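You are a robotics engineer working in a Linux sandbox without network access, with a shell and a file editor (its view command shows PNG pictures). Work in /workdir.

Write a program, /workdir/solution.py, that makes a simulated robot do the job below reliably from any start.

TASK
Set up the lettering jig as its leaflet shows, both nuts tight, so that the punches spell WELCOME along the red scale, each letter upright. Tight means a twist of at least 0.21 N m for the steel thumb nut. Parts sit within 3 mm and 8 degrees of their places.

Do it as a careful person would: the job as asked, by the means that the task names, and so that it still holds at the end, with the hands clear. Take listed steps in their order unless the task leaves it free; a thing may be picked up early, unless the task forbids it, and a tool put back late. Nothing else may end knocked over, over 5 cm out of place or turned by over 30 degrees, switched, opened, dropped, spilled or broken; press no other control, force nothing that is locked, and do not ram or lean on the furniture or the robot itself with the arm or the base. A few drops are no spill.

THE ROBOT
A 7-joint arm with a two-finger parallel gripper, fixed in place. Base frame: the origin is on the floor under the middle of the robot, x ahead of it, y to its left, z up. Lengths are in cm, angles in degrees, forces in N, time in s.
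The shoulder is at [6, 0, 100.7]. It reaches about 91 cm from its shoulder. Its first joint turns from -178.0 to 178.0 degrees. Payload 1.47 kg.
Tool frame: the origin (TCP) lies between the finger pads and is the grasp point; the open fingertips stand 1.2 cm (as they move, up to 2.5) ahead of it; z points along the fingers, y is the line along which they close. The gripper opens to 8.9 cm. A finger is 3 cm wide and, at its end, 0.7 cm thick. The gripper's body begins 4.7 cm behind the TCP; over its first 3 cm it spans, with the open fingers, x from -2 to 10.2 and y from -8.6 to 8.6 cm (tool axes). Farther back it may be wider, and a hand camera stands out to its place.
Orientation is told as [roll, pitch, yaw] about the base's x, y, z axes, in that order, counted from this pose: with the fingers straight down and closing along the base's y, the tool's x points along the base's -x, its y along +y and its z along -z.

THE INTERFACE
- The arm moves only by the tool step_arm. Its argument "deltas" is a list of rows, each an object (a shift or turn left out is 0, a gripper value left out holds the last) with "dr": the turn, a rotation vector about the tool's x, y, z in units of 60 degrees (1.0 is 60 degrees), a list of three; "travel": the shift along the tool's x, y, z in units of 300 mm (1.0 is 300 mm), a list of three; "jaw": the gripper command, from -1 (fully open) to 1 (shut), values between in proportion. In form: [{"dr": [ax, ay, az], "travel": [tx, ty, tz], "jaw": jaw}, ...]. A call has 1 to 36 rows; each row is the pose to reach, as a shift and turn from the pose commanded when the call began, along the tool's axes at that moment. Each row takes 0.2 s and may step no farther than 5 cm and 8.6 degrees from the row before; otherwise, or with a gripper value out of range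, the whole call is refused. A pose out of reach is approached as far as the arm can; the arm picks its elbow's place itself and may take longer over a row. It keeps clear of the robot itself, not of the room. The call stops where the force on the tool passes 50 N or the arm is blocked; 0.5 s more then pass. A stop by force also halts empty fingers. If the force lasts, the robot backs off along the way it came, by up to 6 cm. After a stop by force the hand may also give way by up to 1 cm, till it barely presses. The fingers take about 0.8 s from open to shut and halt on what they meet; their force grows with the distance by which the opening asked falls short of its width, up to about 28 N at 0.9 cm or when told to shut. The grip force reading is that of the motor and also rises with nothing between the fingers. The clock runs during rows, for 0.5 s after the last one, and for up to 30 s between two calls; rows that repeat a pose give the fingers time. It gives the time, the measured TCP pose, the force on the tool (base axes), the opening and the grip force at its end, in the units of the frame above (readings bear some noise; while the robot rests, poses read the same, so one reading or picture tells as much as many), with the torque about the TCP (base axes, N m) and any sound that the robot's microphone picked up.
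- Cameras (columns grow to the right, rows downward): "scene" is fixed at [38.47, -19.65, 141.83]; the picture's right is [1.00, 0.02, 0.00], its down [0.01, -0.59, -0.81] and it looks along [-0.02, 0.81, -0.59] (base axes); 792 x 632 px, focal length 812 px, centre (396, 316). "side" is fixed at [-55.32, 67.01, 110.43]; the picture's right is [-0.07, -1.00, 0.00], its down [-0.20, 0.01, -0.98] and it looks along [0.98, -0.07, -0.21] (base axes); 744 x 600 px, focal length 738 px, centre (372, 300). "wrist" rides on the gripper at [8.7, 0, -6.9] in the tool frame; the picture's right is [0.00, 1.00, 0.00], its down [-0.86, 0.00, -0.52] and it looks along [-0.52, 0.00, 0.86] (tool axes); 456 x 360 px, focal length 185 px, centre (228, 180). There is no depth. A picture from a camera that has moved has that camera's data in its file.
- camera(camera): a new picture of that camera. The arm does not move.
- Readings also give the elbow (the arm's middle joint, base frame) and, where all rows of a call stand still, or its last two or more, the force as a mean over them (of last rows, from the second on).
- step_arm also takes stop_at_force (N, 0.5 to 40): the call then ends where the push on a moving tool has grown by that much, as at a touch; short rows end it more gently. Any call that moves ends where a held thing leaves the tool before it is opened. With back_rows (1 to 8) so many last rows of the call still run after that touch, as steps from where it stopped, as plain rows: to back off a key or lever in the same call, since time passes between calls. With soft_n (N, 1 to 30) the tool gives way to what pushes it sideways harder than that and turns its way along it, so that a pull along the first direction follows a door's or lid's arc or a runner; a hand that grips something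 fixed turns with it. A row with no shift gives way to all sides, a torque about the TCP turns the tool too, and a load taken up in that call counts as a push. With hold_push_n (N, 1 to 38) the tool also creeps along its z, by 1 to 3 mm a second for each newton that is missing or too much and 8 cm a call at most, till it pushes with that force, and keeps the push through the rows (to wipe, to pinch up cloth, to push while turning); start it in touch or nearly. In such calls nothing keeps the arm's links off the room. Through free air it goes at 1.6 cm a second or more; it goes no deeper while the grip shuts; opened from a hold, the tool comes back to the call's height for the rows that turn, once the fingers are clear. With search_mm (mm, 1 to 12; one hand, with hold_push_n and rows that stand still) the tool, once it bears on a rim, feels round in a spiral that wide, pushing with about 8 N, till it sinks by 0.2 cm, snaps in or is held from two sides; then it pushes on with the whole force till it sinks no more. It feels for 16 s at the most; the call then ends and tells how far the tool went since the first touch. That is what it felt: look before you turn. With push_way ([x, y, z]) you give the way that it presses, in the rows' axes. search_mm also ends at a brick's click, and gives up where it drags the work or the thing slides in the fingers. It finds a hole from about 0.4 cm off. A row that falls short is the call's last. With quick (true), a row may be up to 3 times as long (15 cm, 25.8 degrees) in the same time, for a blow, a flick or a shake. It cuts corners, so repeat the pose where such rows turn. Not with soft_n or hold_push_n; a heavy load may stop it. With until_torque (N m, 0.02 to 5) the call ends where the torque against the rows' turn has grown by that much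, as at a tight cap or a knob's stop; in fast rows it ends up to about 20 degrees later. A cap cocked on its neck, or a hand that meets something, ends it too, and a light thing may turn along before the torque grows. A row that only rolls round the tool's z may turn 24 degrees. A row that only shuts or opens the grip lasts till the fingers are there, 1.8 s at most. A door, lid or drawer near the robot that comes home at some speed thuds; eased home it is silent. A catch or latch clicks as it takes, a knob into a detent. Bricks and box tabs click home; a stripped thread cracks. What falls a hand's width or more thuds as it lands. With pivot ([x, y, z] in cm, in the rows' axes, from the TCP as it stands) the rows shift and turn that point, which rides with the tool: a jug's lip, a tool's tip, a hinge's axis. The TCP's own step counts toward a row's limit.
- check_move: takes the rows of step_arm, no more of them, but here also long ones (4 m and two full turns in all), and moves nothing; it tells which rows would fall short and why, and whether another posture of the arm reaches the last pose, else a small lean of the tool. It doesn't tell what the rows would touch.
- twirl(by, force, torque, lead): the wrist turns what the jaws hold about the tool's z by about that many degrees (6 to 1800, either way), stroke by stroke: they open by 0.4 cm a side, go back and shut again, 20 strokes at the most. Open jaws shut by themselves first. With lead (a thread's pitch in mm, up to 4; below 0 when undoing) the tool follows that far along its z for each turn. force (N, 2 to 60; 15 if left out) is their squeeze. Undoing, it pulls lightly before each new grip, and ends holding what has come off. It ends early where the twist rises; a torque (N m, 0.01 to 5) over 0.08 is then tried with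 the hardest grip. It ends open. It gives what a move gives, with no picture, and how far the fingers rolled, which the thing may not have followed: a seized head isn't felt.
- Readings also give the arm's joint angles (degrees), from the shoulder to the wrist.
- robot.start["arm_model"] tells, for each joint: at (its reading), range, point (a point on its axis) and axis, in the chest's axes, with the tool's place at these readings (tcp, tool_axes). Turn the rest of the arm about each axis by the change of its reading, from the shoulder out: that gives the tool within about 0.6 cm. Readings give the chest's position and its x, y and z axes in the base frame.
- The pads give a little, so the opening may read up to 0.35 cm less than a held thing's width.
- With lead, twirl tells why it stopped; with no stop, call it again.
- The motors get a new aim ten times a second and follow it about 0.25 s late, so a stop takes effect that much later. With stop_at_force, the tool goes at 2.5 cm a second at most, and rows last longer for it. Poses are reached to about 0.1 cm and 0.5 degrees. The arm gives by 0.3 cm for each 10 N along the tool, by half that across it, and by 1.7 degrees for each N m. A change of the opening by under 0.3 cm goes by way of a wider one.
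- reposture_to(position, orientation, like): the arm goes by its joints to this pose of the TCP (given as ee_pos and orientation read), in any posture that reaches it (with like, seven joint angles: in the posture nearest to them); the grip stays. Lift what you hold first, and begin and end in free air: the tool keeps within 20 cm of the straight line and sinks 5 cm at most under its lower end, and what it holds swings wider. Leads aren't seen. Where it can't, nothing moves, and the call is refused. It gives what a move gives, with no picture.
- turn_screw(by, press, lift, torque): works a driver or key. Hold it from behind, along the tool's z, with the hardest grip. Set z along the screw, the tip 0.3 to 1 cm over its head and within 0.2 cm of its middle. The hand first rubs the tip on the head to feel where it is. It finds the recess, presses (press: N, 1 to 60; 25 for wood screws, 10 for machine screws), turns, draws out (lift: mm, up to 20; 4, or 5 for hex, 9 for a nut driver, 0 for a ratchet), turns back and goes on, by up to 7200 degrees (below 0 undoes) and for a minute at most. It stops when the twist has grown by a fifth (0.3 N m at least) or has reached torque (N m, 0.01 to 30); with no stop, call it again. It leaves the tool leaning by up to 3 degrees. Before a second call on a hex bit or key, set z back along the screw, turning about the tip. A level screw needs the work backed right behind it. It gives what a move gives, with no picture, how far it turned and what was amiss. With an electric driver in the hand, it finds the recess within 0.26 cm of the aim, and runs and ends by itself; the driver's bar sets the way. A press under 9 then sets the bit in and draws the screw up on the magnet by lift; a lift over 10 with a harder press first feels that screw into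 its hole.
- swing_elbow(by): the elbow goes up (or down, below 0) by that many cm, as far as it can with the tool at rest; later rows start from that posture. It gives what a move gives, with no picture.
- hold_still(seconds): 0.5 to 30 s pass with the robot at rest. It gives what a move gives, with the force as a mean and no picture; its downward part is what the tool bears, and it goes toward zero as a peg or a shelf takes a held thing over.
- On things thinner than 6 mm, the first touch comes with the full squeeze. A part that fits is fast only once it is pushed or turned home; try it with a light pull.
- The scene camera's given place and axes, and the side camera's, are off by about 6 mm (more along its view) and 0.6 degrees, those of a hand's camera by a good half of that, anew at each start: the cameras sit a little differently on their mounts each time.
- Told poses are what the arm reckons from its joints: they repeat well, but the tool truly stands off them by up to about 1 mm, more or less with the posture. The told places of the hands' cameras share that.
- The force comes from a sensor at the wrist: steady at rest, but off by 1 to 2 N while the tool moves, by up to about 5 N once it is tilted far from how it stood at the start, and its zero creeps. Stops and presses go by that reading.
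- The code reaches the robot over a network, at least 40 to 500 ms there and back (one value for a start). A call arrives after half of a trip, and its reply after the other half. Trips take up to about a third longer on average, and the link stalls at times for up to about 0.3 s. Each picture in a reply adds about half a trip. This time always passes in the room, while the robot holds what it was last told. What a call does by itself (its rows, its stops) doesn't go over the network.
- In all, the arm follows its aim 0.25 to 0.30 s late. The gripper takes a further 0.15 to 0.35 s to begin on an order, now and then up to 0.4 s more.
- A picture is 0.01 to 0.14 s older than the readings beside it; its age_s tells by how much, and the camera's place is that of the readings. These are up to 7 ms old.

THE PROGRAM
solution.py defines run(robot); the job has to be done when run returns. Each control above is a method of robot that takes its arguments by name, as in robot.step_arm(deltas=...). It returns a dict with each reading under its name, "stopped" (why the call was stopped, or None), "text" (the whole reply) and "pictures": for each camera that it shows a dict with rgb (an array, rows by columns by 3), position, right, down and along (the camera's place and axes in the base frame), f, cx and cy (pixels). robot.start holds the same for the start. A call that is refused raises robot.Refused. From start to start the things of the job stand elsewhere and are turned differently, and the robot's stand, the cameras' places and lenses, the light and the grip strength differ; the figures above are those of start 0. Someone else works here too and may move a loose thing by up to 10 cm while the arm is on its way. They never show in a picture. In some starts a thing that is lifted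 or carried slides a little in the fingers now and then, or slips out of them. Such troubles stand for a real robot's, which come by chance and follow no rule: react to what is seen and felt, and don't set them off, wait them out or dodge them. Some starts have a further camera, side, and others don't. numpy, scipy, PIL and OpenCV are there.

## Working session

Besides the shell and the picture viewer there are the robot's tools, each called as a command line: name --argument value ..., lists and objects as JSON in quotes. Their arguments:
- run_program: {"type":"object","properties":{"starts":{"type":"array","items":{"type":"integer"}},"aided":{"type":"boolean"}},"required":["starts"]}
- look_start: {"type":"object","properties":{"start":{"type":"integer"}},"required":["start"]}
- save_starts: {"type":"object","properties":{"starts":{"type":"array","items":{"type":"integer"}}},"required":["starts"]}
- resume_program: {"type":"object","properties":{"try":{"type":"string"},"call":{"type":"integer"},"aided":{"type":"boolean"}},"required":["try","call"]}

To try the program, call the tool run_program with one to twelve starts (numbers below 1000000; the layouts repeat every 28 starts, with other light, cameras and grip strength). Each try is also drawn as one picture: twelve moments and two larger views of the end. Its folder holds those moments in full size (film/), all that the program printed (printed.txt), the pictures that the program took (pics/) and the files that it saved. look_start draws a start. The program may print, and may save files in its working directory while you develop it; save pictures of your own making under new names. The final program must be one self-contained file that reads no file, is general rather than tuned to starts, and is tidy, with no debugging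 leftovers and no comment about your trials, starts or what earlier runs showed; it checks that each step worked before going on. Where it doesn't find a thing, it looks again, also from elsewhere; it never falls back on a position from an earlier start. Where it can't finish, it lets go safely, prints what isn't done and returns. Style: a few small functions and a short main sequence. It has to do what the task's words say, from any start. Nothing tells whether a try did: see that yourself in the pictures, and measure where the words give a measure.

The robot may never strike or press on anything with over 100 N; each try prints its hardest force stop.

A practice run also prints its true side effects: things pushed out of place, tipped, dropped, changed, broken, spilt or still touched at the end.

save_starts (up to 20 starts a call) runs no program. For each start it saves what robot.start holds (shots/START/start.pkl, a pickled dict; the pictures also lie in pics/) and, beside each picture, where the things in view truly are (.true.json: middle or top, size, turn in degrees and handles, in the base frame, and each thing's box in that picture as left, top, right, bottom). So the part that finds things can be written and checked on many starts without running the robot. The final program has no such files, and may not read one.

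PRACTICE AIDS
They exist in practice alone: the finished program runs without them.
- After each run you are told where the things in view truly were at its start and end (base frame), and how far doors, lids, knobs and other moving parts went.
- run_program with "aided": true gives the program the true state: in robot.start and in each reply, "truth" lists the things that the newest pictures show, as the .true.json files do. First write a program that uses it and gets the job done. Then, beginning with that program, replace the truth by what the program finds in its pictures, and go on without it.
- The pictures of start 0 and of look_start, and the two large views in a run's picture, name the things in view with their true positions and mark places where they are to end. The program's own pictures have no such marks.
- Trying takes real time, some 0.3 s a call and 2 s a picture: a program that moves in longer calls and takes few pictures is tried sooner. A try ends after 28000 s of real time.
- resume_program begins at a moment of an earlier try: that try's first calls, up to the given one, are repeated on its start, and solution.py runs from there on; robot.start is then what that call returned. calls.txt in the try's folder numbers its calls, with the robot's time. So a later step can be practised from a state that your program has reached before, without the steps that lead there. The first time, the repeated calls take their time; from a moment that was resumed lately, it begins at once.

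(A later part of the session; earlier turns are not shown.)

```bash
cd /workdir && wc -l src/*.py && cat src/1_geometry.py src/2_arm.py
```

```text
  362 src/1_geometry.py
   73 src/2_arm.py
  128 src/3_fit.py
  117 src/4_find.py
  123 src/5_plan.py
  251 src/6_place.py
  247 src/7_job.py
 1301 total
"""Sets up the lettering jig: plate, spacers, guide bar, thumb nuts, then the punches of WELCOME.

Lengths are in cm, angles in degrees, forces in N. A pose is a 4 x 4 matrix in the base frame.
Every part is found by fitting its edges to pictures of the wrist camera, is measured again in
the fingers, and is set down under force watch.
"""
import collections
import functools
import itertools

import cv2
import numpy as np
from scipy.spatial.transform import Rotation

inv, norm = np.linalg.inv, np.linalg.norm
UP = np.array([0.0, 0.0, 1.0])


class Trouble(Exception):
    """A step did not work out."""


# ---------------------------------------------------------------- poses

def make_pose(axes=np.eye(3), place=(0, 0, 0)):
    pose = np.eye(4)
    pose[:3, :3], pose[:3, 3] = axes, place
    return pose


def shift(x=0.0, y=0.0, z=0.0):
    return make_pose(place=(x, y, z))


def turn(x=0.0, y=0.0, z=0.0):
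    """The turn by a rotation vector."""
    return make_pose(Rotation.from_rotvec([x, y, z], degrees=True).as_matrix())


def turn_of(pose):
    return Rotation.from_matrix(pose[:3, :3]).as_rotvec(degrees=True)


def mapped(pose, points):
    return np.asarray(points) @ pose[:3, :3].T + pose[:3, 3]


def wrapped(angle):
    return (angle + 180) % 360 - 180


def bearing(vector):
    return np.degrees(np.arctan2(vector[1], vector[0]))


def heading(pose):
    return bearing(pose[:3, 0])


def tilt(pose):
    return np.degrees(np.arccos(np.clip(pose[2, 2], -1, 1)))


def level_pose(place, yaw):
    return shift(*place) @ turn(z=yaw)


def level_grid(half_x, half_y, step):
    xs, ys = (step * np.arange(-round(h / step), round(h / step) + 1) for h in (half_x, half_y))
    return np.stack([*np.meshgrid(xs, ys), np.zeros((len(ys), len(xs)))], axis=-1)


def blend(start, end, share):
    """The pose that lies this share of the way from start to end."""
    step = inv(start) @ end
    return start @ shift(*share * step[:3, 3]) @ turn(*share * turn_of(step))


# ---------------------------------------------------------------- shapes
# An edge sample is a point, its tangent and the normals of its two faces, scaled by their widths.
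# A solid is a middle, three half sizes and a flag that makes it a cylinder about z.

def line(start, end, face_a, face_b, spacing=0.6):
    start, end = np.array(start, float), np.array(end, float)
    length = norm(end - start)
    shares = np.linspace(0, 1, max(2, round(length / spacing)) + 2)[1:-1]
    return [[*(start + s * (end - start)), *(end - start) / length, *face_a, *face_b] for s in shares]


def rectangle(x, y, z, half_x, half_y, face=UP, side=0.0):
    """The outline of a level face, with side faces of that height, or of a marking on it."""
    edges = []
    for sign in (-1, 1):
        faces = [(0, sign * side, 0), (sign * side, 0, 0)] if side else [9 * face] * 2
        edges += line((x - half_x, y + sign * half_y, z), (x + half_x, y + sign * half_y, z), 9 * face, faces[0])
        edges += line((x + sign * half_x, y - half_y, z), (x + sign * half_x, y + half_y, z), 9 * face, faces[1])
    return edges


def circle(x, y, z, radius, face=UP, side=0.0, count=16):
    edges = []
    for angle in np.linspace(0, 2 * np.pi, count, endpoint=False):
        out = np.array([np.cos(angle), np.sin(angle), 0])
        edges.append([*(radius * out + (x, y, z)), *np.cross(UP, out), *9 * face, *(side * out if side else 9 * face)])
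    return edges


def block(x, y, z, half_x, half_y, half_z):
    return (rectangle(x, y, z + half_z, half_x, half_y, UP, 2 * half_z)
            + rectangle(x, y, z - half_z, half_x, half_y, -UP, 2 * half_z))


def ring(radius, rims, bore, half_z, side):
    """The edges of a ring with rims at two heights; with next to no side, only those count that make its outline."""
    return [edge for s, z in zip((-1, 1), rims) for edge in circle(0, 0, z, radius, s * UP, side, 28)
            + circle(0, 0, s * half_z, bore, s * UP, count=20)]


def surface(solids):
    """Points on the faces of the solids."""
    points = []
    for *middle, half_x, half_y, half_z, is_round in solids:
        half = np.array([half_x, half_y, half_z])
        axes = [np.linspace(-h, h, int(2 * h / max(0.6, half.min() / 2)) + 2) for h in half]
        grid = np.stack(np.meshgrid(*axes), axis=-1).reshape(-1, 3)
        grid = grid[(np.abs(grid) == half).any(1)]
        if is_round:
            grid[:, :2] /= np.maximum(norm(grid[:, :2], axis=1, keepdims=True) / half_x, 1)
        points.append(grid + middle)
    return np.vstack(points)


def coloured(hue, strength, tolerance=14):
    """A cue: how much each pixel of a view has this hue."""
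    return lambda view: (np.exp(-(wrapped(view.hue - hue) / tolerance) ** 2)
                         * np.minimum(view.strength / strength, 1) ** 2)


def blackness(view):
    return np.clip(4 - 5 * view.brightness, 0, 1) * np.exp(-(view.strength / 0.12) ** 2)


def bores(view):
    """A cue: small dark spots on grey ground."""
    disc = cv2.getStructuringElement(cv2.MORPH_ELLIPSE, (17, 17))
    ground = cv2.morphologyEx(view.brightness, cv2.MORPH_CLOSE, disc)
    colour = cv2.morphologyEx(view.strength, cv2.MORPH_OPEN, disc)
    return np.clip(3.5 * (1 - view.brightness / ground), 0, 1) * np.exp(-(colour / 0.09) ** 2)


class Shape:
    """A kind of thing. Its mark is a patch (middle and half sizes) that stands out in its cue, at one of the
    heights over the bench; its stances are the ways in which it may lie, its turns those that leave it alike."""

    def __init__(self, name, solids, edges=(), cue=None, mark=None, heights=(), stances=(), letter=None):
        self.name, self.cue, self.mark, self.heights, self.stances = name, cue, mark, heights, stances
        self.solids = np.array([[*solid, 0][:7] for solid in solids], float)
        self.edges, self.points = np.array(edges, float), surface(self.solids)
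        self.half, self.round, self.letter = self.solids[0, 3:6], bool(self.solids[0, 6]), letter
        self.turns = [np.eye(4)] if letter else [turn(x=flip) @ turn(z=spin) for flip in (0, 180)
                                                 for spin in range(0, 360, 15 if self.round else 180)]

    def edges_from(self, eye):
        """The edge samples, with the outline that a round part shows to this eye."""
        if not self.round:
            return self.edges
        toward = eye * (1, 1, 0) / (norm(eye[:2]) + 1e-9)
        outline = [self.edges]
        for sign in (-1, 1) if norm(eye[:2]) > 0.3 * norm(eye) else ():
            out = self.half[0] * (sign * np.cross(UP, toward) + toward * self.half[0] / norm(eye[:2]))
            outline.append(line(out - self.half[2] * UP, out + self.half[2] * UP, 9 * toward, 9 * toward, 0.3))
        return np.vstack(outline)

    def mark_from(self, eye):
        """Points on the mark; a punch bears it on its sides, which an eye over its head can't see."""
        patch = level_grid(1, 1, 0.25).reshape(-1, 3) * 0.6 * (*self.mark[3:], 0)
        if self.letter:
            side = turn(z=bearing(eye)) @ shift(x=self.half[0]) @ turn(y=90)
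            patch = mapped(side, patch if norm(eye[:2]) > 0.3 * norm(eye) else patch[:0])
        return patch + self.mark[:3]


class Body:
    """A thing in the room; its origin is the middle of its first solid."""

    def __init__(self, shape, pose):
        self.shape, self.pose = shape, pose

    @property
    def place(self):
        return self.pose[:3, 3]


def punch_shape(letter, *band):
    edges = block(0, 0, 0, 0.6, 0.6, 3.6)
    for side in range(4):
        x, y = mapped(turn(z=90 * side), 0.6 * np.eye(3)[:2])
        edges += line(x + y - 3.6 * UP, x + y + 3.6 * UP, 2 * x, 2 * y, 0.35)
        edges += line(x - y + 0.4 * UP, x + y + 0.4 * UP, 9 * x, 9 * x, 0.3)
        edges += line(x - y + 3.6 * UP, x + y + 3.6 * UP, 9 * UP, 9 * x, 0.2)
    return Shape(f"punch {letter}", [(0, 0, 0, 0.6, 0.6, 3.6)], edges, coloured(*band),
                 (0, 0, 1.9, 1.4, 0.5), (0.7, 1.6, 2.6, 5.5, 6.5),
                 [turn(y=90), turn(y=-90), turn(z=0), turn(z=30), turn(z=60)], letter)


STUDS = (-9.4, 9.4)
SLOTS = 2.0 * np.arange(-3, 4)
RACK_SLOTS = 4.4 * np.arange(-4, 5)
RACK_LINE = 7.0
EITHER_WAY = [turn(z=0), turn(z=180)]
ANY_TILT = ([turn(z=0)] + [turn(z=way + lean) @ turn(x=lean) for way in range(0, 360, 60) for lean in (20, 45)]
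            + [turn(z=way) @ turn(x=90) for way in range(0, 180, 45)])

ANVIL = Shape("anvil", [(0, 0, 0, 11.3, 3.95, 0.9)] + [(x, 0, 3.35, 0.4, 0.4, 2.45, 1) for x in STUDS],
              block(0, 0, 0, 11.29, 3.94, 0.9) + rectangle(0, -3.12, 0.9, 7.22, 0.79),
              coloured(6, 0.3, 20), (0, -3.12, 0.9, 7.2, 0.75), range(-6, 11, 2), EITHER_WAY)
BOARD = Shape("punch board",
              [(0, 0, 0, 21, 9.5, 0.4), (0, RACK_LINE, 1.5, 19.5, 1.8, 1.1)]
              + [(x, -3.4, 0.9, 0.4, 5.5, 0.5) for x in (-14, -2)]
              + [(x, 0, 0.9, 0.3, 0.3, 0.5, 1) for x in (13.5, 18.5)],
              block(0, 0, 0, 21, 9.5, 0.4) + rectangle(0, RACK_LINE, 2.6, 19.5, 1.8, UP, 2.2),
              coloured(56, 0.2, 25), (0, 0, 0.4, 21, 9.5), (0.8,), EITHER_WAY)
PLATE = Shape("door plate", [(0, 0, 0, 10.8, 1.8, 0.15)],
              block(0, 0, 0, 10.8, 1.8, 0.15) + [e for x in STUDS for e in circle(x, 0, 0.15, 0.46)],
              coloured(76, 0.3), (0, 0, 0.15, 10.8, 1.8), (0.3, 1.2, 2.1, 3.5), [turn(x=x) for x in (0, -15, 15)])
BAR = Shape("guide bar", [(0, 0, 0, 10.8, 1.6, 0.8)],
            block(0, 0, 0, 10.8, 1.6, 0.8) + [e for x in SLOTS for e in rectangle(x, 0, 0.8, 0.63, 0.63)]
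            + [e for x in STUDS for e in rectangle(x, 0, 0.8, 0.455, 0.455)],
            coloured(213, 0.15, 25), (0, 0, 0, 10.8, 1.6), (0.8, 1.7, 2.6, 4), [turn(x=x) for x in (0, -20, 20)])
SPACER = Shape("spacer", [(0, 0, 0, 1.1, 1.1, 0.7, 1)], ring(1.06, (-0.64, 0.64), 0.44, 0.7, 1.4),
               blackness, (0, 0, 0, 1.0, 1.0), (0.8, 1.6, 2.6, 3.7), ANY_TILT)
NUT = Shape("thumb nut", [(0, 0, 0, 1.35, 1.35, 0.6, 1)], ring(1.37, (-0.26, 0.6), 0.38, 0.6, 0.01),
            bores, (0, 0, 0.6, 0.3, 0.3), (1.2, 1.5, 1.8, 2.1, 2.4, 3.1, 3.5, 4.4, 6.3), ANY_TILT)
PUNCHES = {letter: punch_shape(letter, *band) for letter, band in
           dict(C=(139, 0.3), E=(15, 0.45), L=(81, 0.55), M=(-53, 0.3), O=(59, 0.55), W=(-111, 0.22, 24)).items()}
RINGS = [SPACER, NUT]
SPARE_PUNCH = Shape("spare punch", [(0, 0, 0, 0.6, 0.6, 3.6)])
BENCH = Shape("bench", [(0, 0, -20, 150, 150, 20)])
LEDGE = Shape("leaflet's foot", [(-0.5, 13.5, 0.4, 21.5, 6.1, 0.5)])
LEAFLET = Shape("leaflet", [(-0.5, 2.5, 2, 22, 2.5, 3), (-0.5, 2.5, 18, 22, 3.2, 13)])
LEAFLET_SEAT = shift(0, 9.5, 0) @ turn(x=-26.8)

# The parts in the leaflet's order, at their seats in the anvil's frame; the nuts start at the top of the thread.
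STACK = [Body(PLATE, shift(z=1.05)), *(Body(SPACER, shift(u, 0, 1.9)) for u in STUDS), Body(BAR, shift(z=3.4))]
NUTS = [Body(NUT, shift(u, 0, 5.6)) for u in STUDS]
WORD = [Body(PUNCHES[letter], shift(u, 0, 4.8)) for letter, u in zip("WELCOME", SLOTS)]
PARTS = STACK + NUTS + WORD
NUT_HOME = 4.8


def crossing(points, way, pose, solids, margin=0.0):
    """Where lines through the points enter and leave the solids, taken as boxes; in multiples of their way."""
    start = mapped(inv(pose), points).T[:, None] - solids.T[:3, :, None]
    way = np.atleast_2d(way @ pose[:3, :3]).T[:, None] + 1e-9
    middle, spread = -start / way, (solids.T[3:6, :, None] + margin) / np.abs(way)
    return (middle - spread).max(0), (middle + spread).min(0)


def hidden(points, eye, pose, solids, margin=0.0):
    """Which points lie behind one of the solids."""
    enter, leave = crossing(points, eye - points, pose, solids, margin)
    return ((enter < leave) & (enter < 1) & (leave > 0.25 / norm(eye - points, axis=1))).any(0)


def apart(shape, pose, other):
    """How far the points of a shape lie on average from where they would in the other pose."""
    return norm(mapped(pose, shape.points) - mapped(other, shape.points), axis=1).mean()


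def inside(point, body, margin):
    enter, leave = crossing(point[None], UP, body.pose, body.shape.solids, margin)
    return ((enter < 0) & (leave > 0)).any()


def sinkage(points, bodies, margin=0.0, way=UP):
    """How far each point has to go that way to be beyond all the bodies, grown by the margin."""
    depths = np.full(len(points), -99.0)
    for body in bodies:
        enter, leave = crossing(points, way, body.pose, body.shape.solids, margin)
        depths = np.maximum(depths, np.where(enter < leave, leave, -99).max(0))
    return depths


# ---------------------------------------------------------------- the robot's build

SHOULDER = np.array([6.0, 0.0, 100.7])
FINGERS_DOWN = turn(y=180)
WIDEST = 8.88
LENS = shift(8.685, 0, -6.97) @ turn(y=-31.15) @ turn(z=90)


def tip_length(gap):
    """How far the fingertips stand ahead of the tool point."""
    return np.interp(gap, [0, 1.1, 2.2, 3.3, 4.4, 6.7, WIDEST], [2.45, 2.52, 2.53, 2.5, 2.4, 1.98, 1.24])


def hand_solids(gap):
    """Boxes round the fingers, their links, the gripper's body and the camera, in the tool frame."""
    tip = tip_length(gap)
    solids = [(0, 0, -6.5, 2.1, 3.8, 1.8, 0), (-1.5, 0, -16, 6, 5.3, 8, 0), (9, 0, -8.6, 1.9, 1.9, 2.3, 0)]
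    for half_x, inner, outer, start, end in ((1.53, 0, 0.7, 0, 5.5), (1.0, 0.7, 1.35, 0.85, 5.5),
                                             (1.9, 0.25, 2.6, 3.7, 7), (1.9, 1, 4.15, 5, 10)):
        solids += [(0, side * (gap + inner + outer) / 2, tip - (start + end) / 2,
                    half_x, (outer - inner) / 2, (end - start) / 2, 0) for side in (-1, 1)]
    return np.array(solids)


@functools.cache
def hand_points(gap):
    return surface(hand_solids(gap))


def spare_reach(tool):
    """By how much the arm could stretch further in this tool pose."""
    axis = tool[:3, 2]
    way = SHOULDER - tool[:3, 3] + 24.7 * axis
    along = way @ axis
    return 64.85 - np.hypot(along, norm(way - along * axis) - 7.6)


def radius(place):
    return norm((place - SHOULDER)[:2])


def wrist_turn(tool):
    """How far the camera's side of the hand is turned from pointing away from the robot."""
    return wrapped(hand_heading(tool) - bearing(tool[:3, 3] - SHOULDER))


def hand_heading(tool):
    return bearing(tool[:3, 1]) + 90


def hand_pose(place, yaw, lean=0.0):
    """Fingers down with the camera toward yaw; a lean swings the fingertips that way."""
    return level_pose(place, yaw) @ turn(x=180) @ turn(y=lean)


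def wrist_bend(tool):
    """About the angle between forearm and fingers; where it passes zero, the wrist may flip over."""
    lean = np.degrees(np.arcsin(np.cos(np.radians(bearing(tool[:3, 2]) - bearing(tool[:3, 3] - SHOULDER)))
                                * norm(tool[:2, 2])))
    wrist = tool[:3, 3] - 24.7 * tool[:3, 2] - SHOULDER
    return 55 - 0.95 * spare_reach(tool) - 1.15 * lean + 1.2 * bearing((norm(wrist[:2]), wrist[2]))


def within_reach(tool):
    return 0.8 < spare_reach(tool) < 40 and abs(wrist_turn(tool)) < 150


def tipped(tool, pivot, angle):
    """The tool pose swung about a point, so that the wrist comes nearer to the robot."""
    frame = level_pose(pivot, bearing(pivot - SHOULDER))
    return frame @ turn(y=-angle) @ inv(frame) @ tool


def viewpoint(target, distance, side=0.0, lean=0.0):
    """A tool pose in reach that shows the target clear of the fingers, with the camera turned to a side."""
    sight = mapped(LENS, distance * np.array([0, -0.26, 0.966]))
    tool = hand_pose(target, bearing(target - SHOULDER) + side, lean) @ shift(*-sight)
    poses = (tipped(tool, target, angle) for angle in sorted(range(-45, 46, 3), key=abs))
    return next((pose for pose in poses if within_reach(pose) and wrist_bend(pose) > 15), tool)


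# ---------------------------------------------------------------- the arm

class Arm:
    """Moves the tool to poses and keeps the latest readings."""

    def __init__(self, robot):
        self.robot = robot
        self.offset = np.zeros(3)
        self.lens_error, self.casts = np.eye(4), []
        self.read(robot.start)

    def read(self, reply, aim=None):
        """Takes in a reply; aim is the pose that the call has left commanded, where that is known."""
        axes = Rotation.from_euler("xyz", reply["orientation"], degrees=True).as_matrix()
        self.tool = make_pose(axes, reply["ee_pos"] + self.offset) @ FINGERS_DOWN
        self.gap, self.joints = reply["finger_gap"], reply["joint angles"]
        self.force, self.torque = np.array(reply["ft_force"]), np.array(reply["torque"])
        self.stopped, self.text = reply["stopped"], reply["text"]
        if aim is not None and (norm((aim - self.tool)[:3, 3]) > 0.9 or norm(turn_of(inv(aim) @ self.tool)) > 4):
            self.stopped = self.stopped or "it fell short of its aim"
        self.aim = self.tool if aim is None or self.stopped else blend(aim, self.tool, 0.4)
        if "left the tool" in (self.stopped or ""):
            raise Trouble("the part slipped out of the fingers")

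    def look(self):
        """A picture of the wrist camera, whose told place also sharpens the tool's reading."""
        view = View(self.robot.camera(camera="wrist")["pictures"]["wrist"], self)
        self.offset += 0.3 * (view.tool[:3, 3] - self.tool[:3, 3])
        self.tool = view.tool
        return view

    def follow(self, poses, gap=None, **options):
        """Runs through the poses, a row each."""
        for first in range(0, len(poses), 36):
            steps = [inv(self.aim) @ pose for pose in poses[first:first + 36]]
            rows = [{"travel": (step[:3, 3] / 30).tolist(), "dr": (turn_of(step) / 60).tolist()} for step in steps]
            if gap is not None:
                rows[0]["jaw"] = float(np.clip(1 - 2 * gap / WIDEST, -1, 1))
            self.read(self.robot.step_arm(deltas=rows, **options), self.aim @ steps[-1])
            if self.stopped:
                return False
        return True

    def move(self, *targets, pace=4.0, gap=None, **options):
        """Goes straight from target to target; tells whether it got through without a stop."""
        poses = [self.aim]
        for target in targets:
            step = inv(poses[-1]) @ target
            count = int(max(norm(step[:3, 3]) / pace, norm(turn_of(step)) / 7.5)) + 1
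            poses += [blend(poses[-1], target, k / count) for k in range(1, count + 1)]
        return self.follow(poses[1:], gap, **options)

    def feel(self, *targets, force, pace=0.25):
        """Goes along the targets till it meets this force; tells whether it met any."""
        return not self.move(*targets, pace=pace, stop_at_force=force)

    def set_gap(self, gap):
        self.follow([self.aim] * 2, gap)

    def search(self, millimetres):
        """Presses down lightly and feels round for a hole."""
        self.read(self.robot.step_arm(deltas=[{}] * 3, hold_push_n=6, search_mm=millimetres,
                                      push_way=(-UP @ self.aim[:3, :3]).tolist()))

    def repose(self, tool):
        """Goes to a pose in free air with the elbow up and the wrist well inside its range."""
        way = tool[:3, 3] - SHOULDER
        like = [bearing(way), 25, 0, 85, 0, 70, -wrist_turn(tool)]
        angles = Rotation.from_matrix((tool @ inv(FINGERS_DOWN))[:3, :3]).as_euler("xyz", degrees=True)
        self.read(self.robot.reposture_to(position=(tool[:3, 3] - self.offset).tolist(),
                                          orientation=angles.tolist(), like=[float(a) for a in like]))
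```

```bash
cd /workdir && cat src/3_fit.py src/4_find.py
```

```text
# ---------------------------------------------------------------- fitting shapes to pictures

LEVEL = (1, 1, 0.02, 0.02, 0.02, 5)
UPRIGHT = (1, 1, 1, 0.02, 0.02, 5)
LOOSE = (1, 1, 1, 20, 20, 20)
NEARLY_FIXED = (0.1, 0.1, 0.1, 1, 1, 1)
LENS_PLAY = (0.4, 0.4, 0.6, 0.5, 0.5, 0.5)
WARM_GREY = (0.03, 0.06)


class View:
    """A picture of the wrist camera with the pose that it was taken from."""

    def __init__(self, picture, arm):
        self.told = make_pose(np.column_stack([picture[k] for k in ("right", "down", "along")]), picture["position"])
        self.told[:3, :3] = Rotation.from_matrix(self.told[:3, :3]).as_matrix()
        self.tool, self.hand, self.arm = self.told @ inv(LENS), hand_solids(arm.gap)[[0, *range(3, 11)]], arm
        self.focal, self.centre = picture["f"], np.array([picture["cx"], picture["cy"]]) - 0.5
        self.image = cv2.GaussianBlur(np.sqrt(picture["rgb"].astype(np.float32) * 255), (0, 0), 0.6)
        chroma = -np.diff(np.log(self.image + 1))
        arm.casts.append(np.median(chroma, axis=(0, 1)))
        chroma += WARM_GREY - np.median(arm.casts, axis=0)
        self.hue, self.strength = bearing(chroma.transpose(2, 0, 1)), norm(chroma, axis=2)
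        self.brightness = self.image.mean(2) / np.percentile(self.image.mean(2), 80)
        self.cues = {}

    @property
    def camera(self):
        return self.told @ self.arm.lens_error

    def pixels(self, points):
        local = mapped(inv(self.camera), points)
        return self.focal * local[..., :2] / np.maximum(local[..., 2:], 0.1) + self.centre

    def colours(self, pixels):
        return cv2.remap(self.image, pixels.astype(np.float32), None, cv2.INTER_CUBIC)

    def cue_at(self, shape, grid):
        if shape not in self.cues:
            self.cues[shape] = shape.cue(self).astype(np.float32)
        return cv2.remap(self.cues[shape], self.pixels(grid).astype(np.float32), None, cv2.INTER_LINEAR)

    def shows(self, points, others=()):
        """Which points lie in the picture and behind neither the hand nor one of the bodies."""
        eye = self.camera[:3, 3]
        seen = (np.abs(self.pixels(points) - self.centre) < self.centre - 4).all(1)
        seen &= ~hidden(points, eye, self.tool, self.hand, 0.06)
        for body in others:
            seen &= ~hidden(points, eye, body.pose, body.shape.solids)
        return seen


def visible_edges(view, body, others):
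    """The points and tangents, in the body's frame, of the edges that the view shows clearly."""
    eye = mapped(inv(body.pose), view.camera[:3, 3])
    edges = body.shape.edges_from(eye)
    rays = eye - edges[:, :3]
    widths = np.einsum("nfi,ni->nf", edges[:, 6:].reshape(-1, 2, 3), rays) * view.focal / (rays ** 2).sum(1)[:, None]
    edges = edges[(widths.max(1) > 0) & ((widths.min(1) <= 0) | (widths.min(1) > 3))]
    edges = edges[view.shows(mapped(body.pose, edges[:, :3]), [b for b in others if b is not body])]
    return edges[:, :3], edges[:, 3:6]


def match_edges(view, pose, points, tangents, radius):
    """For each edge sample: the picture's normal, where along it the nearest edge lies, and its strength."""
    at = view.pixels(mapped(pose, points))
    along = view.pixels(mapped(pose, points + 0.01 * tangents)) - at
    along /= norm(along, axis=1, keepdims=True) + 1e-9
    across = along[:, ::-1] * (-1, 1)
    steps = np.arange(-radius - 1, radius + 1.01, 0.5)
    strips = [view.colours((at + k * along)[:, None] + steps[:, None] * across[:, None]) for k in (-1, 0, 1)]
    profile = sum(strips) / 3
    slope = norm(profile[:, 2:] - profile[:, :-2], axis=2) - 0.5 * norm(strips[2] - strips[0], axis=2)[:, 1:-1]
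    left, middle, right = slope[:, :-2], slope[:, 1:-1], slope[:, 2:]
    peaks = np.maximum(middle, 0) * (middle > left) * (middle >= right)
    best = np.arange(len(at)), np.argmax(peaks * np.exp(-(steps[2:-2] / radius) ** 2), axis=1)
    fine = 0.25 * (left - right)[best] / np.minimum((left - 2 * middle + right)[best], -1e-6)
    return across, (across * at).sum(1) + steps[2:-2][best[1]] + np.clip(fine, -0.25, 0.25), peaks[best]


def edge_misfit(view, pose, points, across, found):
    """The misfit in pixels, and its slopes by a shift and turn of the body and of the camera."""
    relative = inv(view.camera) @ pose
    local = mapped(relative, points)
    flat = local[:, :2] / local[:, 2:]
    pull = view.focal / local[:, 2:] * np.column_stack([across, -(across * flat).sum(1)])
    on_body = pull @ relative[:3, :3]
    misfit = (across * (view.focal * flat + view.centre)).sum(1) - found
    return (misfit, np.hstack([on_body, np.radians(np.cross(points, on_body))]),
            -np.hstack([pull, np.radians(np.cross(local, pull))]))


def fit(bodies, views, freedom, others=(), radii=(7, 5, 3, 2), lens=None):
    """Moves the bodies, and with lens also the camera's mount, till their edges lie on those in the views.

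    freedom and lens tell how far each shift and turn is expected to be off. The result is, for each body,
    the share of its visible edges that the pictures confirm.
    """
    arm = views[0].arm
    starts = [body.pose for body in bodies] + [arm.lens_error]
    spread = np.concatenate([np.broadcast_to(freedom, (len(bodies), 6)).ravel(), lens or np.full(6, 1e-6)])
    change = np.zeros((len(starts), 6))
    for radius in radii:
        matches = []
        for (k, body), view in itertools.product(enumerate(bodies), views):
            points, tangents = visible_edges(view, body, others)
            if len(points):
                matches.append((k, view, points, *match_edges(view, body.pose, points, tangents, radius)))
        for _ in range(3):
            normal, gradient = np.diag(spread ** -2.0), change.ravel() / spread ** 2
            confirmed = np.zeros((len(bodies), 2))
            for k, view, points, across, found, strength in matches:
                misfit, by_body, by_lens = edge_misfit(view, bodies[k].pose, points, across, found)
                slopes = np.zeros((len(points), len(spread)))
                slopes[:, 6 * k:6 * k + 6], slopes[:, -6:] = by_body, by_lens
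                weight = np.clip(strength / 20 - 0.15, 0, 1) / (1 + (4 * misfit / radius) ** 2)
                normal += slopes.T @ (weight[:, None] * slopes)
                gradient += slopes.T @ (weight * misfit)
                confirmed[k] += (np.clip(strength / 6 - 0.4, 0, 1) * (np.abs(misfit) < 0.9)).sum(), len(points)
            change -= np.linalg.solve(normal, gradient).reshape(-1, 6)
            poses = [start @ shift(*c[:3]) @ turn(*c[3:]) for start, c in zip(starts, change)]
            for body, pose in zip(bodies, poses):
                body.pose = pose
            if lens:
                arm.lens_error = poses[-1]
    return confirmed[:, 0] / np.maximum(confirmed[:, 1], 25 * min(len(views), 3))


# ---------------------------------------------------------------- finding things

def stencil(half_x, half_y, yaw, step):
    """A filter that weighs a turned patch against the rim round it."""
    rim = np.clip(0.4 * half_y, 0.7, 2)
    reach = np.hypot(half_x, half_y) + rim
    outside = (np.abs(mapped(turn(z=-yaw), level_grid(reach, reach, step))[..., :2]) - (half_x, half_y)).max(2)
    patch, border = outside <= 0, (outside > 0.3 * rim) & (outside <= rim)
    return patch / patch.sum() - border / border.sum()


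def mean_cue(shape, views, grid, others):
    """What the views that show a grid of points say of the shape's cue there."""
    total, weights, coarse = 0, 0.3, grid[2::5, 2::5]
    nearest = min(view.camera[2, 3] for view in views) - grid[0, 0, 2]
    for view in views:
        weight = np.minimum(1, 1.3 * nearest / norm(coarse - view.camera[:3, 3], axis=2)) ** 3
        weight *= view.shows(coarse.reshape(-1, 3), others).reshape(weight.shape)
        weight = cv2.resize(weight, grid.shape[1::-1])
        total, weights = total + weight * view.cue_at(shape, grid), weights + weight
    return total / weights


def proposals(shape, views, area, others):
    """The likeliest level poses of the shape's mark; the area is a pose on the bench and two half sizes."""
    frame, *half = area
    step = np.clip(shape.mark[4] / 3, 0.15, 0.6)
    peaks = []
    for height in shape.heights:
        grid = mapped(frame @ shift(z=height), level_grid(*half, step))
        plan = mean_cue(shape, views, grid, others)
        for yaw in [0] if shape.round else range(0, 180, 5 if shape.mark[3] > 3 else 20):
            response = cv2.filter2D(plan, -1, stencil(*shape.mark[3:], yaw, step))
            best = (response > max(0.08, 0.2 * response.max())) & (response == cv2.dilate(response, np.ones((9, 9))))
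            peaks += [(score, yaw, place) for score, place in zip(response[best], grid[best])]
    poses, count = [], 20 if shape.round else 4
    for _, yaw, place in sorted(peaks, key=lambda peak: -peak[0]):
        if len(poses) < count and all(norm(place - pose[:3, 3]) > 2 for pose in poses):
            poses.append(level_pose(place, heading(frame) + yaw))
    return poses


def tint(body, views, others):
    """How well the body's mark shows its cue."""
    others, values = [other for other in others if other is not body], []
    for view in views:
        patch = mapped(body.pose, body.shape.mark_from(mapped(inv(body.pose), view.camera[:3, 3])))
        if len(patch):
            values.extend(view.cue_at(body.shape, patch[None])[0][view.shows(patch, others)])
    return sum(values) / max(len(values), 40)


@functools.cache
def label(letter):
    """The look of a punch's head: the letter over a line."""
    glyph = np.zeros((200, 200), np.uint8)
    cv2.putText(glyph, letter, (30, 160), cv2.FONT_HERSHEY_SIMPLEX, 5, 255, 18)
    x, y, width, height = cv2.boundingRect(glyph)
    half = min(round(9 * width / height), 11)
    sample = np.ones((27, 25), np.float32)
    sample[3:21, 12 - half:13 + half] -= cv2.resize(glyph[y:y + height, x:x + width], (2 * half + 1, 18),
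                                                    interpolation=cv2.INTER_AREA) / 255
    sample[24:26, 4:21] = 0
    return cv2.GaussianBlur(sample, (0, 0), 1.3)


def read_letter(punch, views, others):
    """How well the punch's head shows its letter, underlined and upright, for each quarter turn of its frame."""
    middle, scores = mapped(punch.pose, [(0, 0, 3.6)]), []
    for view in views:
        ray = view.camera[:3, 3] - middle[0]
        if ray @ punch.pose[:3, 2] > 0.5 * norm(ray) and view.shows(middle, [b for b in others if b is not punch])[0]:
            grid = mapped(punch.pose @ shift(z=3.6), level_grid(0.64, 0.64, 0.04)[::-1])
            head = view.colours(view.pixels(grid)).mean(2)
            scores.append([cv2.matchTemplate(np.rot90(head, -quarter).copy(), label(punch.shape.letter),
                                             cv2.TM_CCOEFF_NORMED).max() for quarter in range(4)])
    return np.mean(scores, axis=0) if scores else np.zeros(4)


def rating(body, views, freedom, others, radii=(5, 3, 2)):
    """Fits the body, and tells how well the views bear out its edges, and its colour or its letter."""
    share = fit([body], views, freedom, others, radii)[0]
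    legible = 5 * read_letter(body, views, others).max() - 2.5 if body.shape.letter else 0
    return share * min(1, max(legible, 2 * tint(body, views, others)))


def could_rest(body, others):
    """Whether the body neither sinks into the others nor floats over them; a punch may stand in a slot."""
    depths = sinkage(mapped(body.pose, body.shape.points), others)
    share = 50 if body.shape.letter and tilt(body.pose) < 30 else 90
    return not others or (np.percentile(depths, share) < 0.35 and depths.max() > -1.4)


def best_of(bodies, views, freedom, others):
    """Of several guesses at one thing, the rating and the body that the views bear out best."""
    place = bodies[0].place
    views = sorted(views, key=lambda view: norm(view.camera[:3, 3] - place) + 99 * (not view.shows(place[None])[0]))[:4]
    near = [other for other in others if inside(place, other, 3 + 2 * bodies[0].shape.half.max())]
    bodies = sorted(bodies, key=lambda body: -rating(body, views, freedom, near, (6,)))[:4]
    return max(((rating(body, views, freedom, near) * could_rest(body, near), body) for body in bodies),
               key=lambda pair: pair[0])


def find(shapes, views, area, others=(), freedom=LOOSE, wanted=1):
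    """The things of these shapes in the area that aren't among the others: ratings and bodies, the best first."""
    marks = [[(mark, shift(*shape.mark[:3])) for mark in proposals(shape, views, area, others)] for shape in shapes]
    found = []
    for mark, seat in filter(None, itertools.chain(*itertools.zip_longest(*marks))):
        if sum(score > 0.65 for score, _ in found) < wanted:
            guesses = [Body(shape, mark @ stance @ inv(seat)) for shape in shapes for stance in shape.stances]
            score, body = best_of(guesses, views, freedom, others)
            rivals = [pair for pair in found if inside(body.place, pair[1], 1)]
            if score > max([0.3, *(pair[0] for pair in rivals)]):
                found = [pair for pair in found if pair not in rivals] + [(score, body)]
    return sorted(found, key=lambda pair: -pair[0])
```

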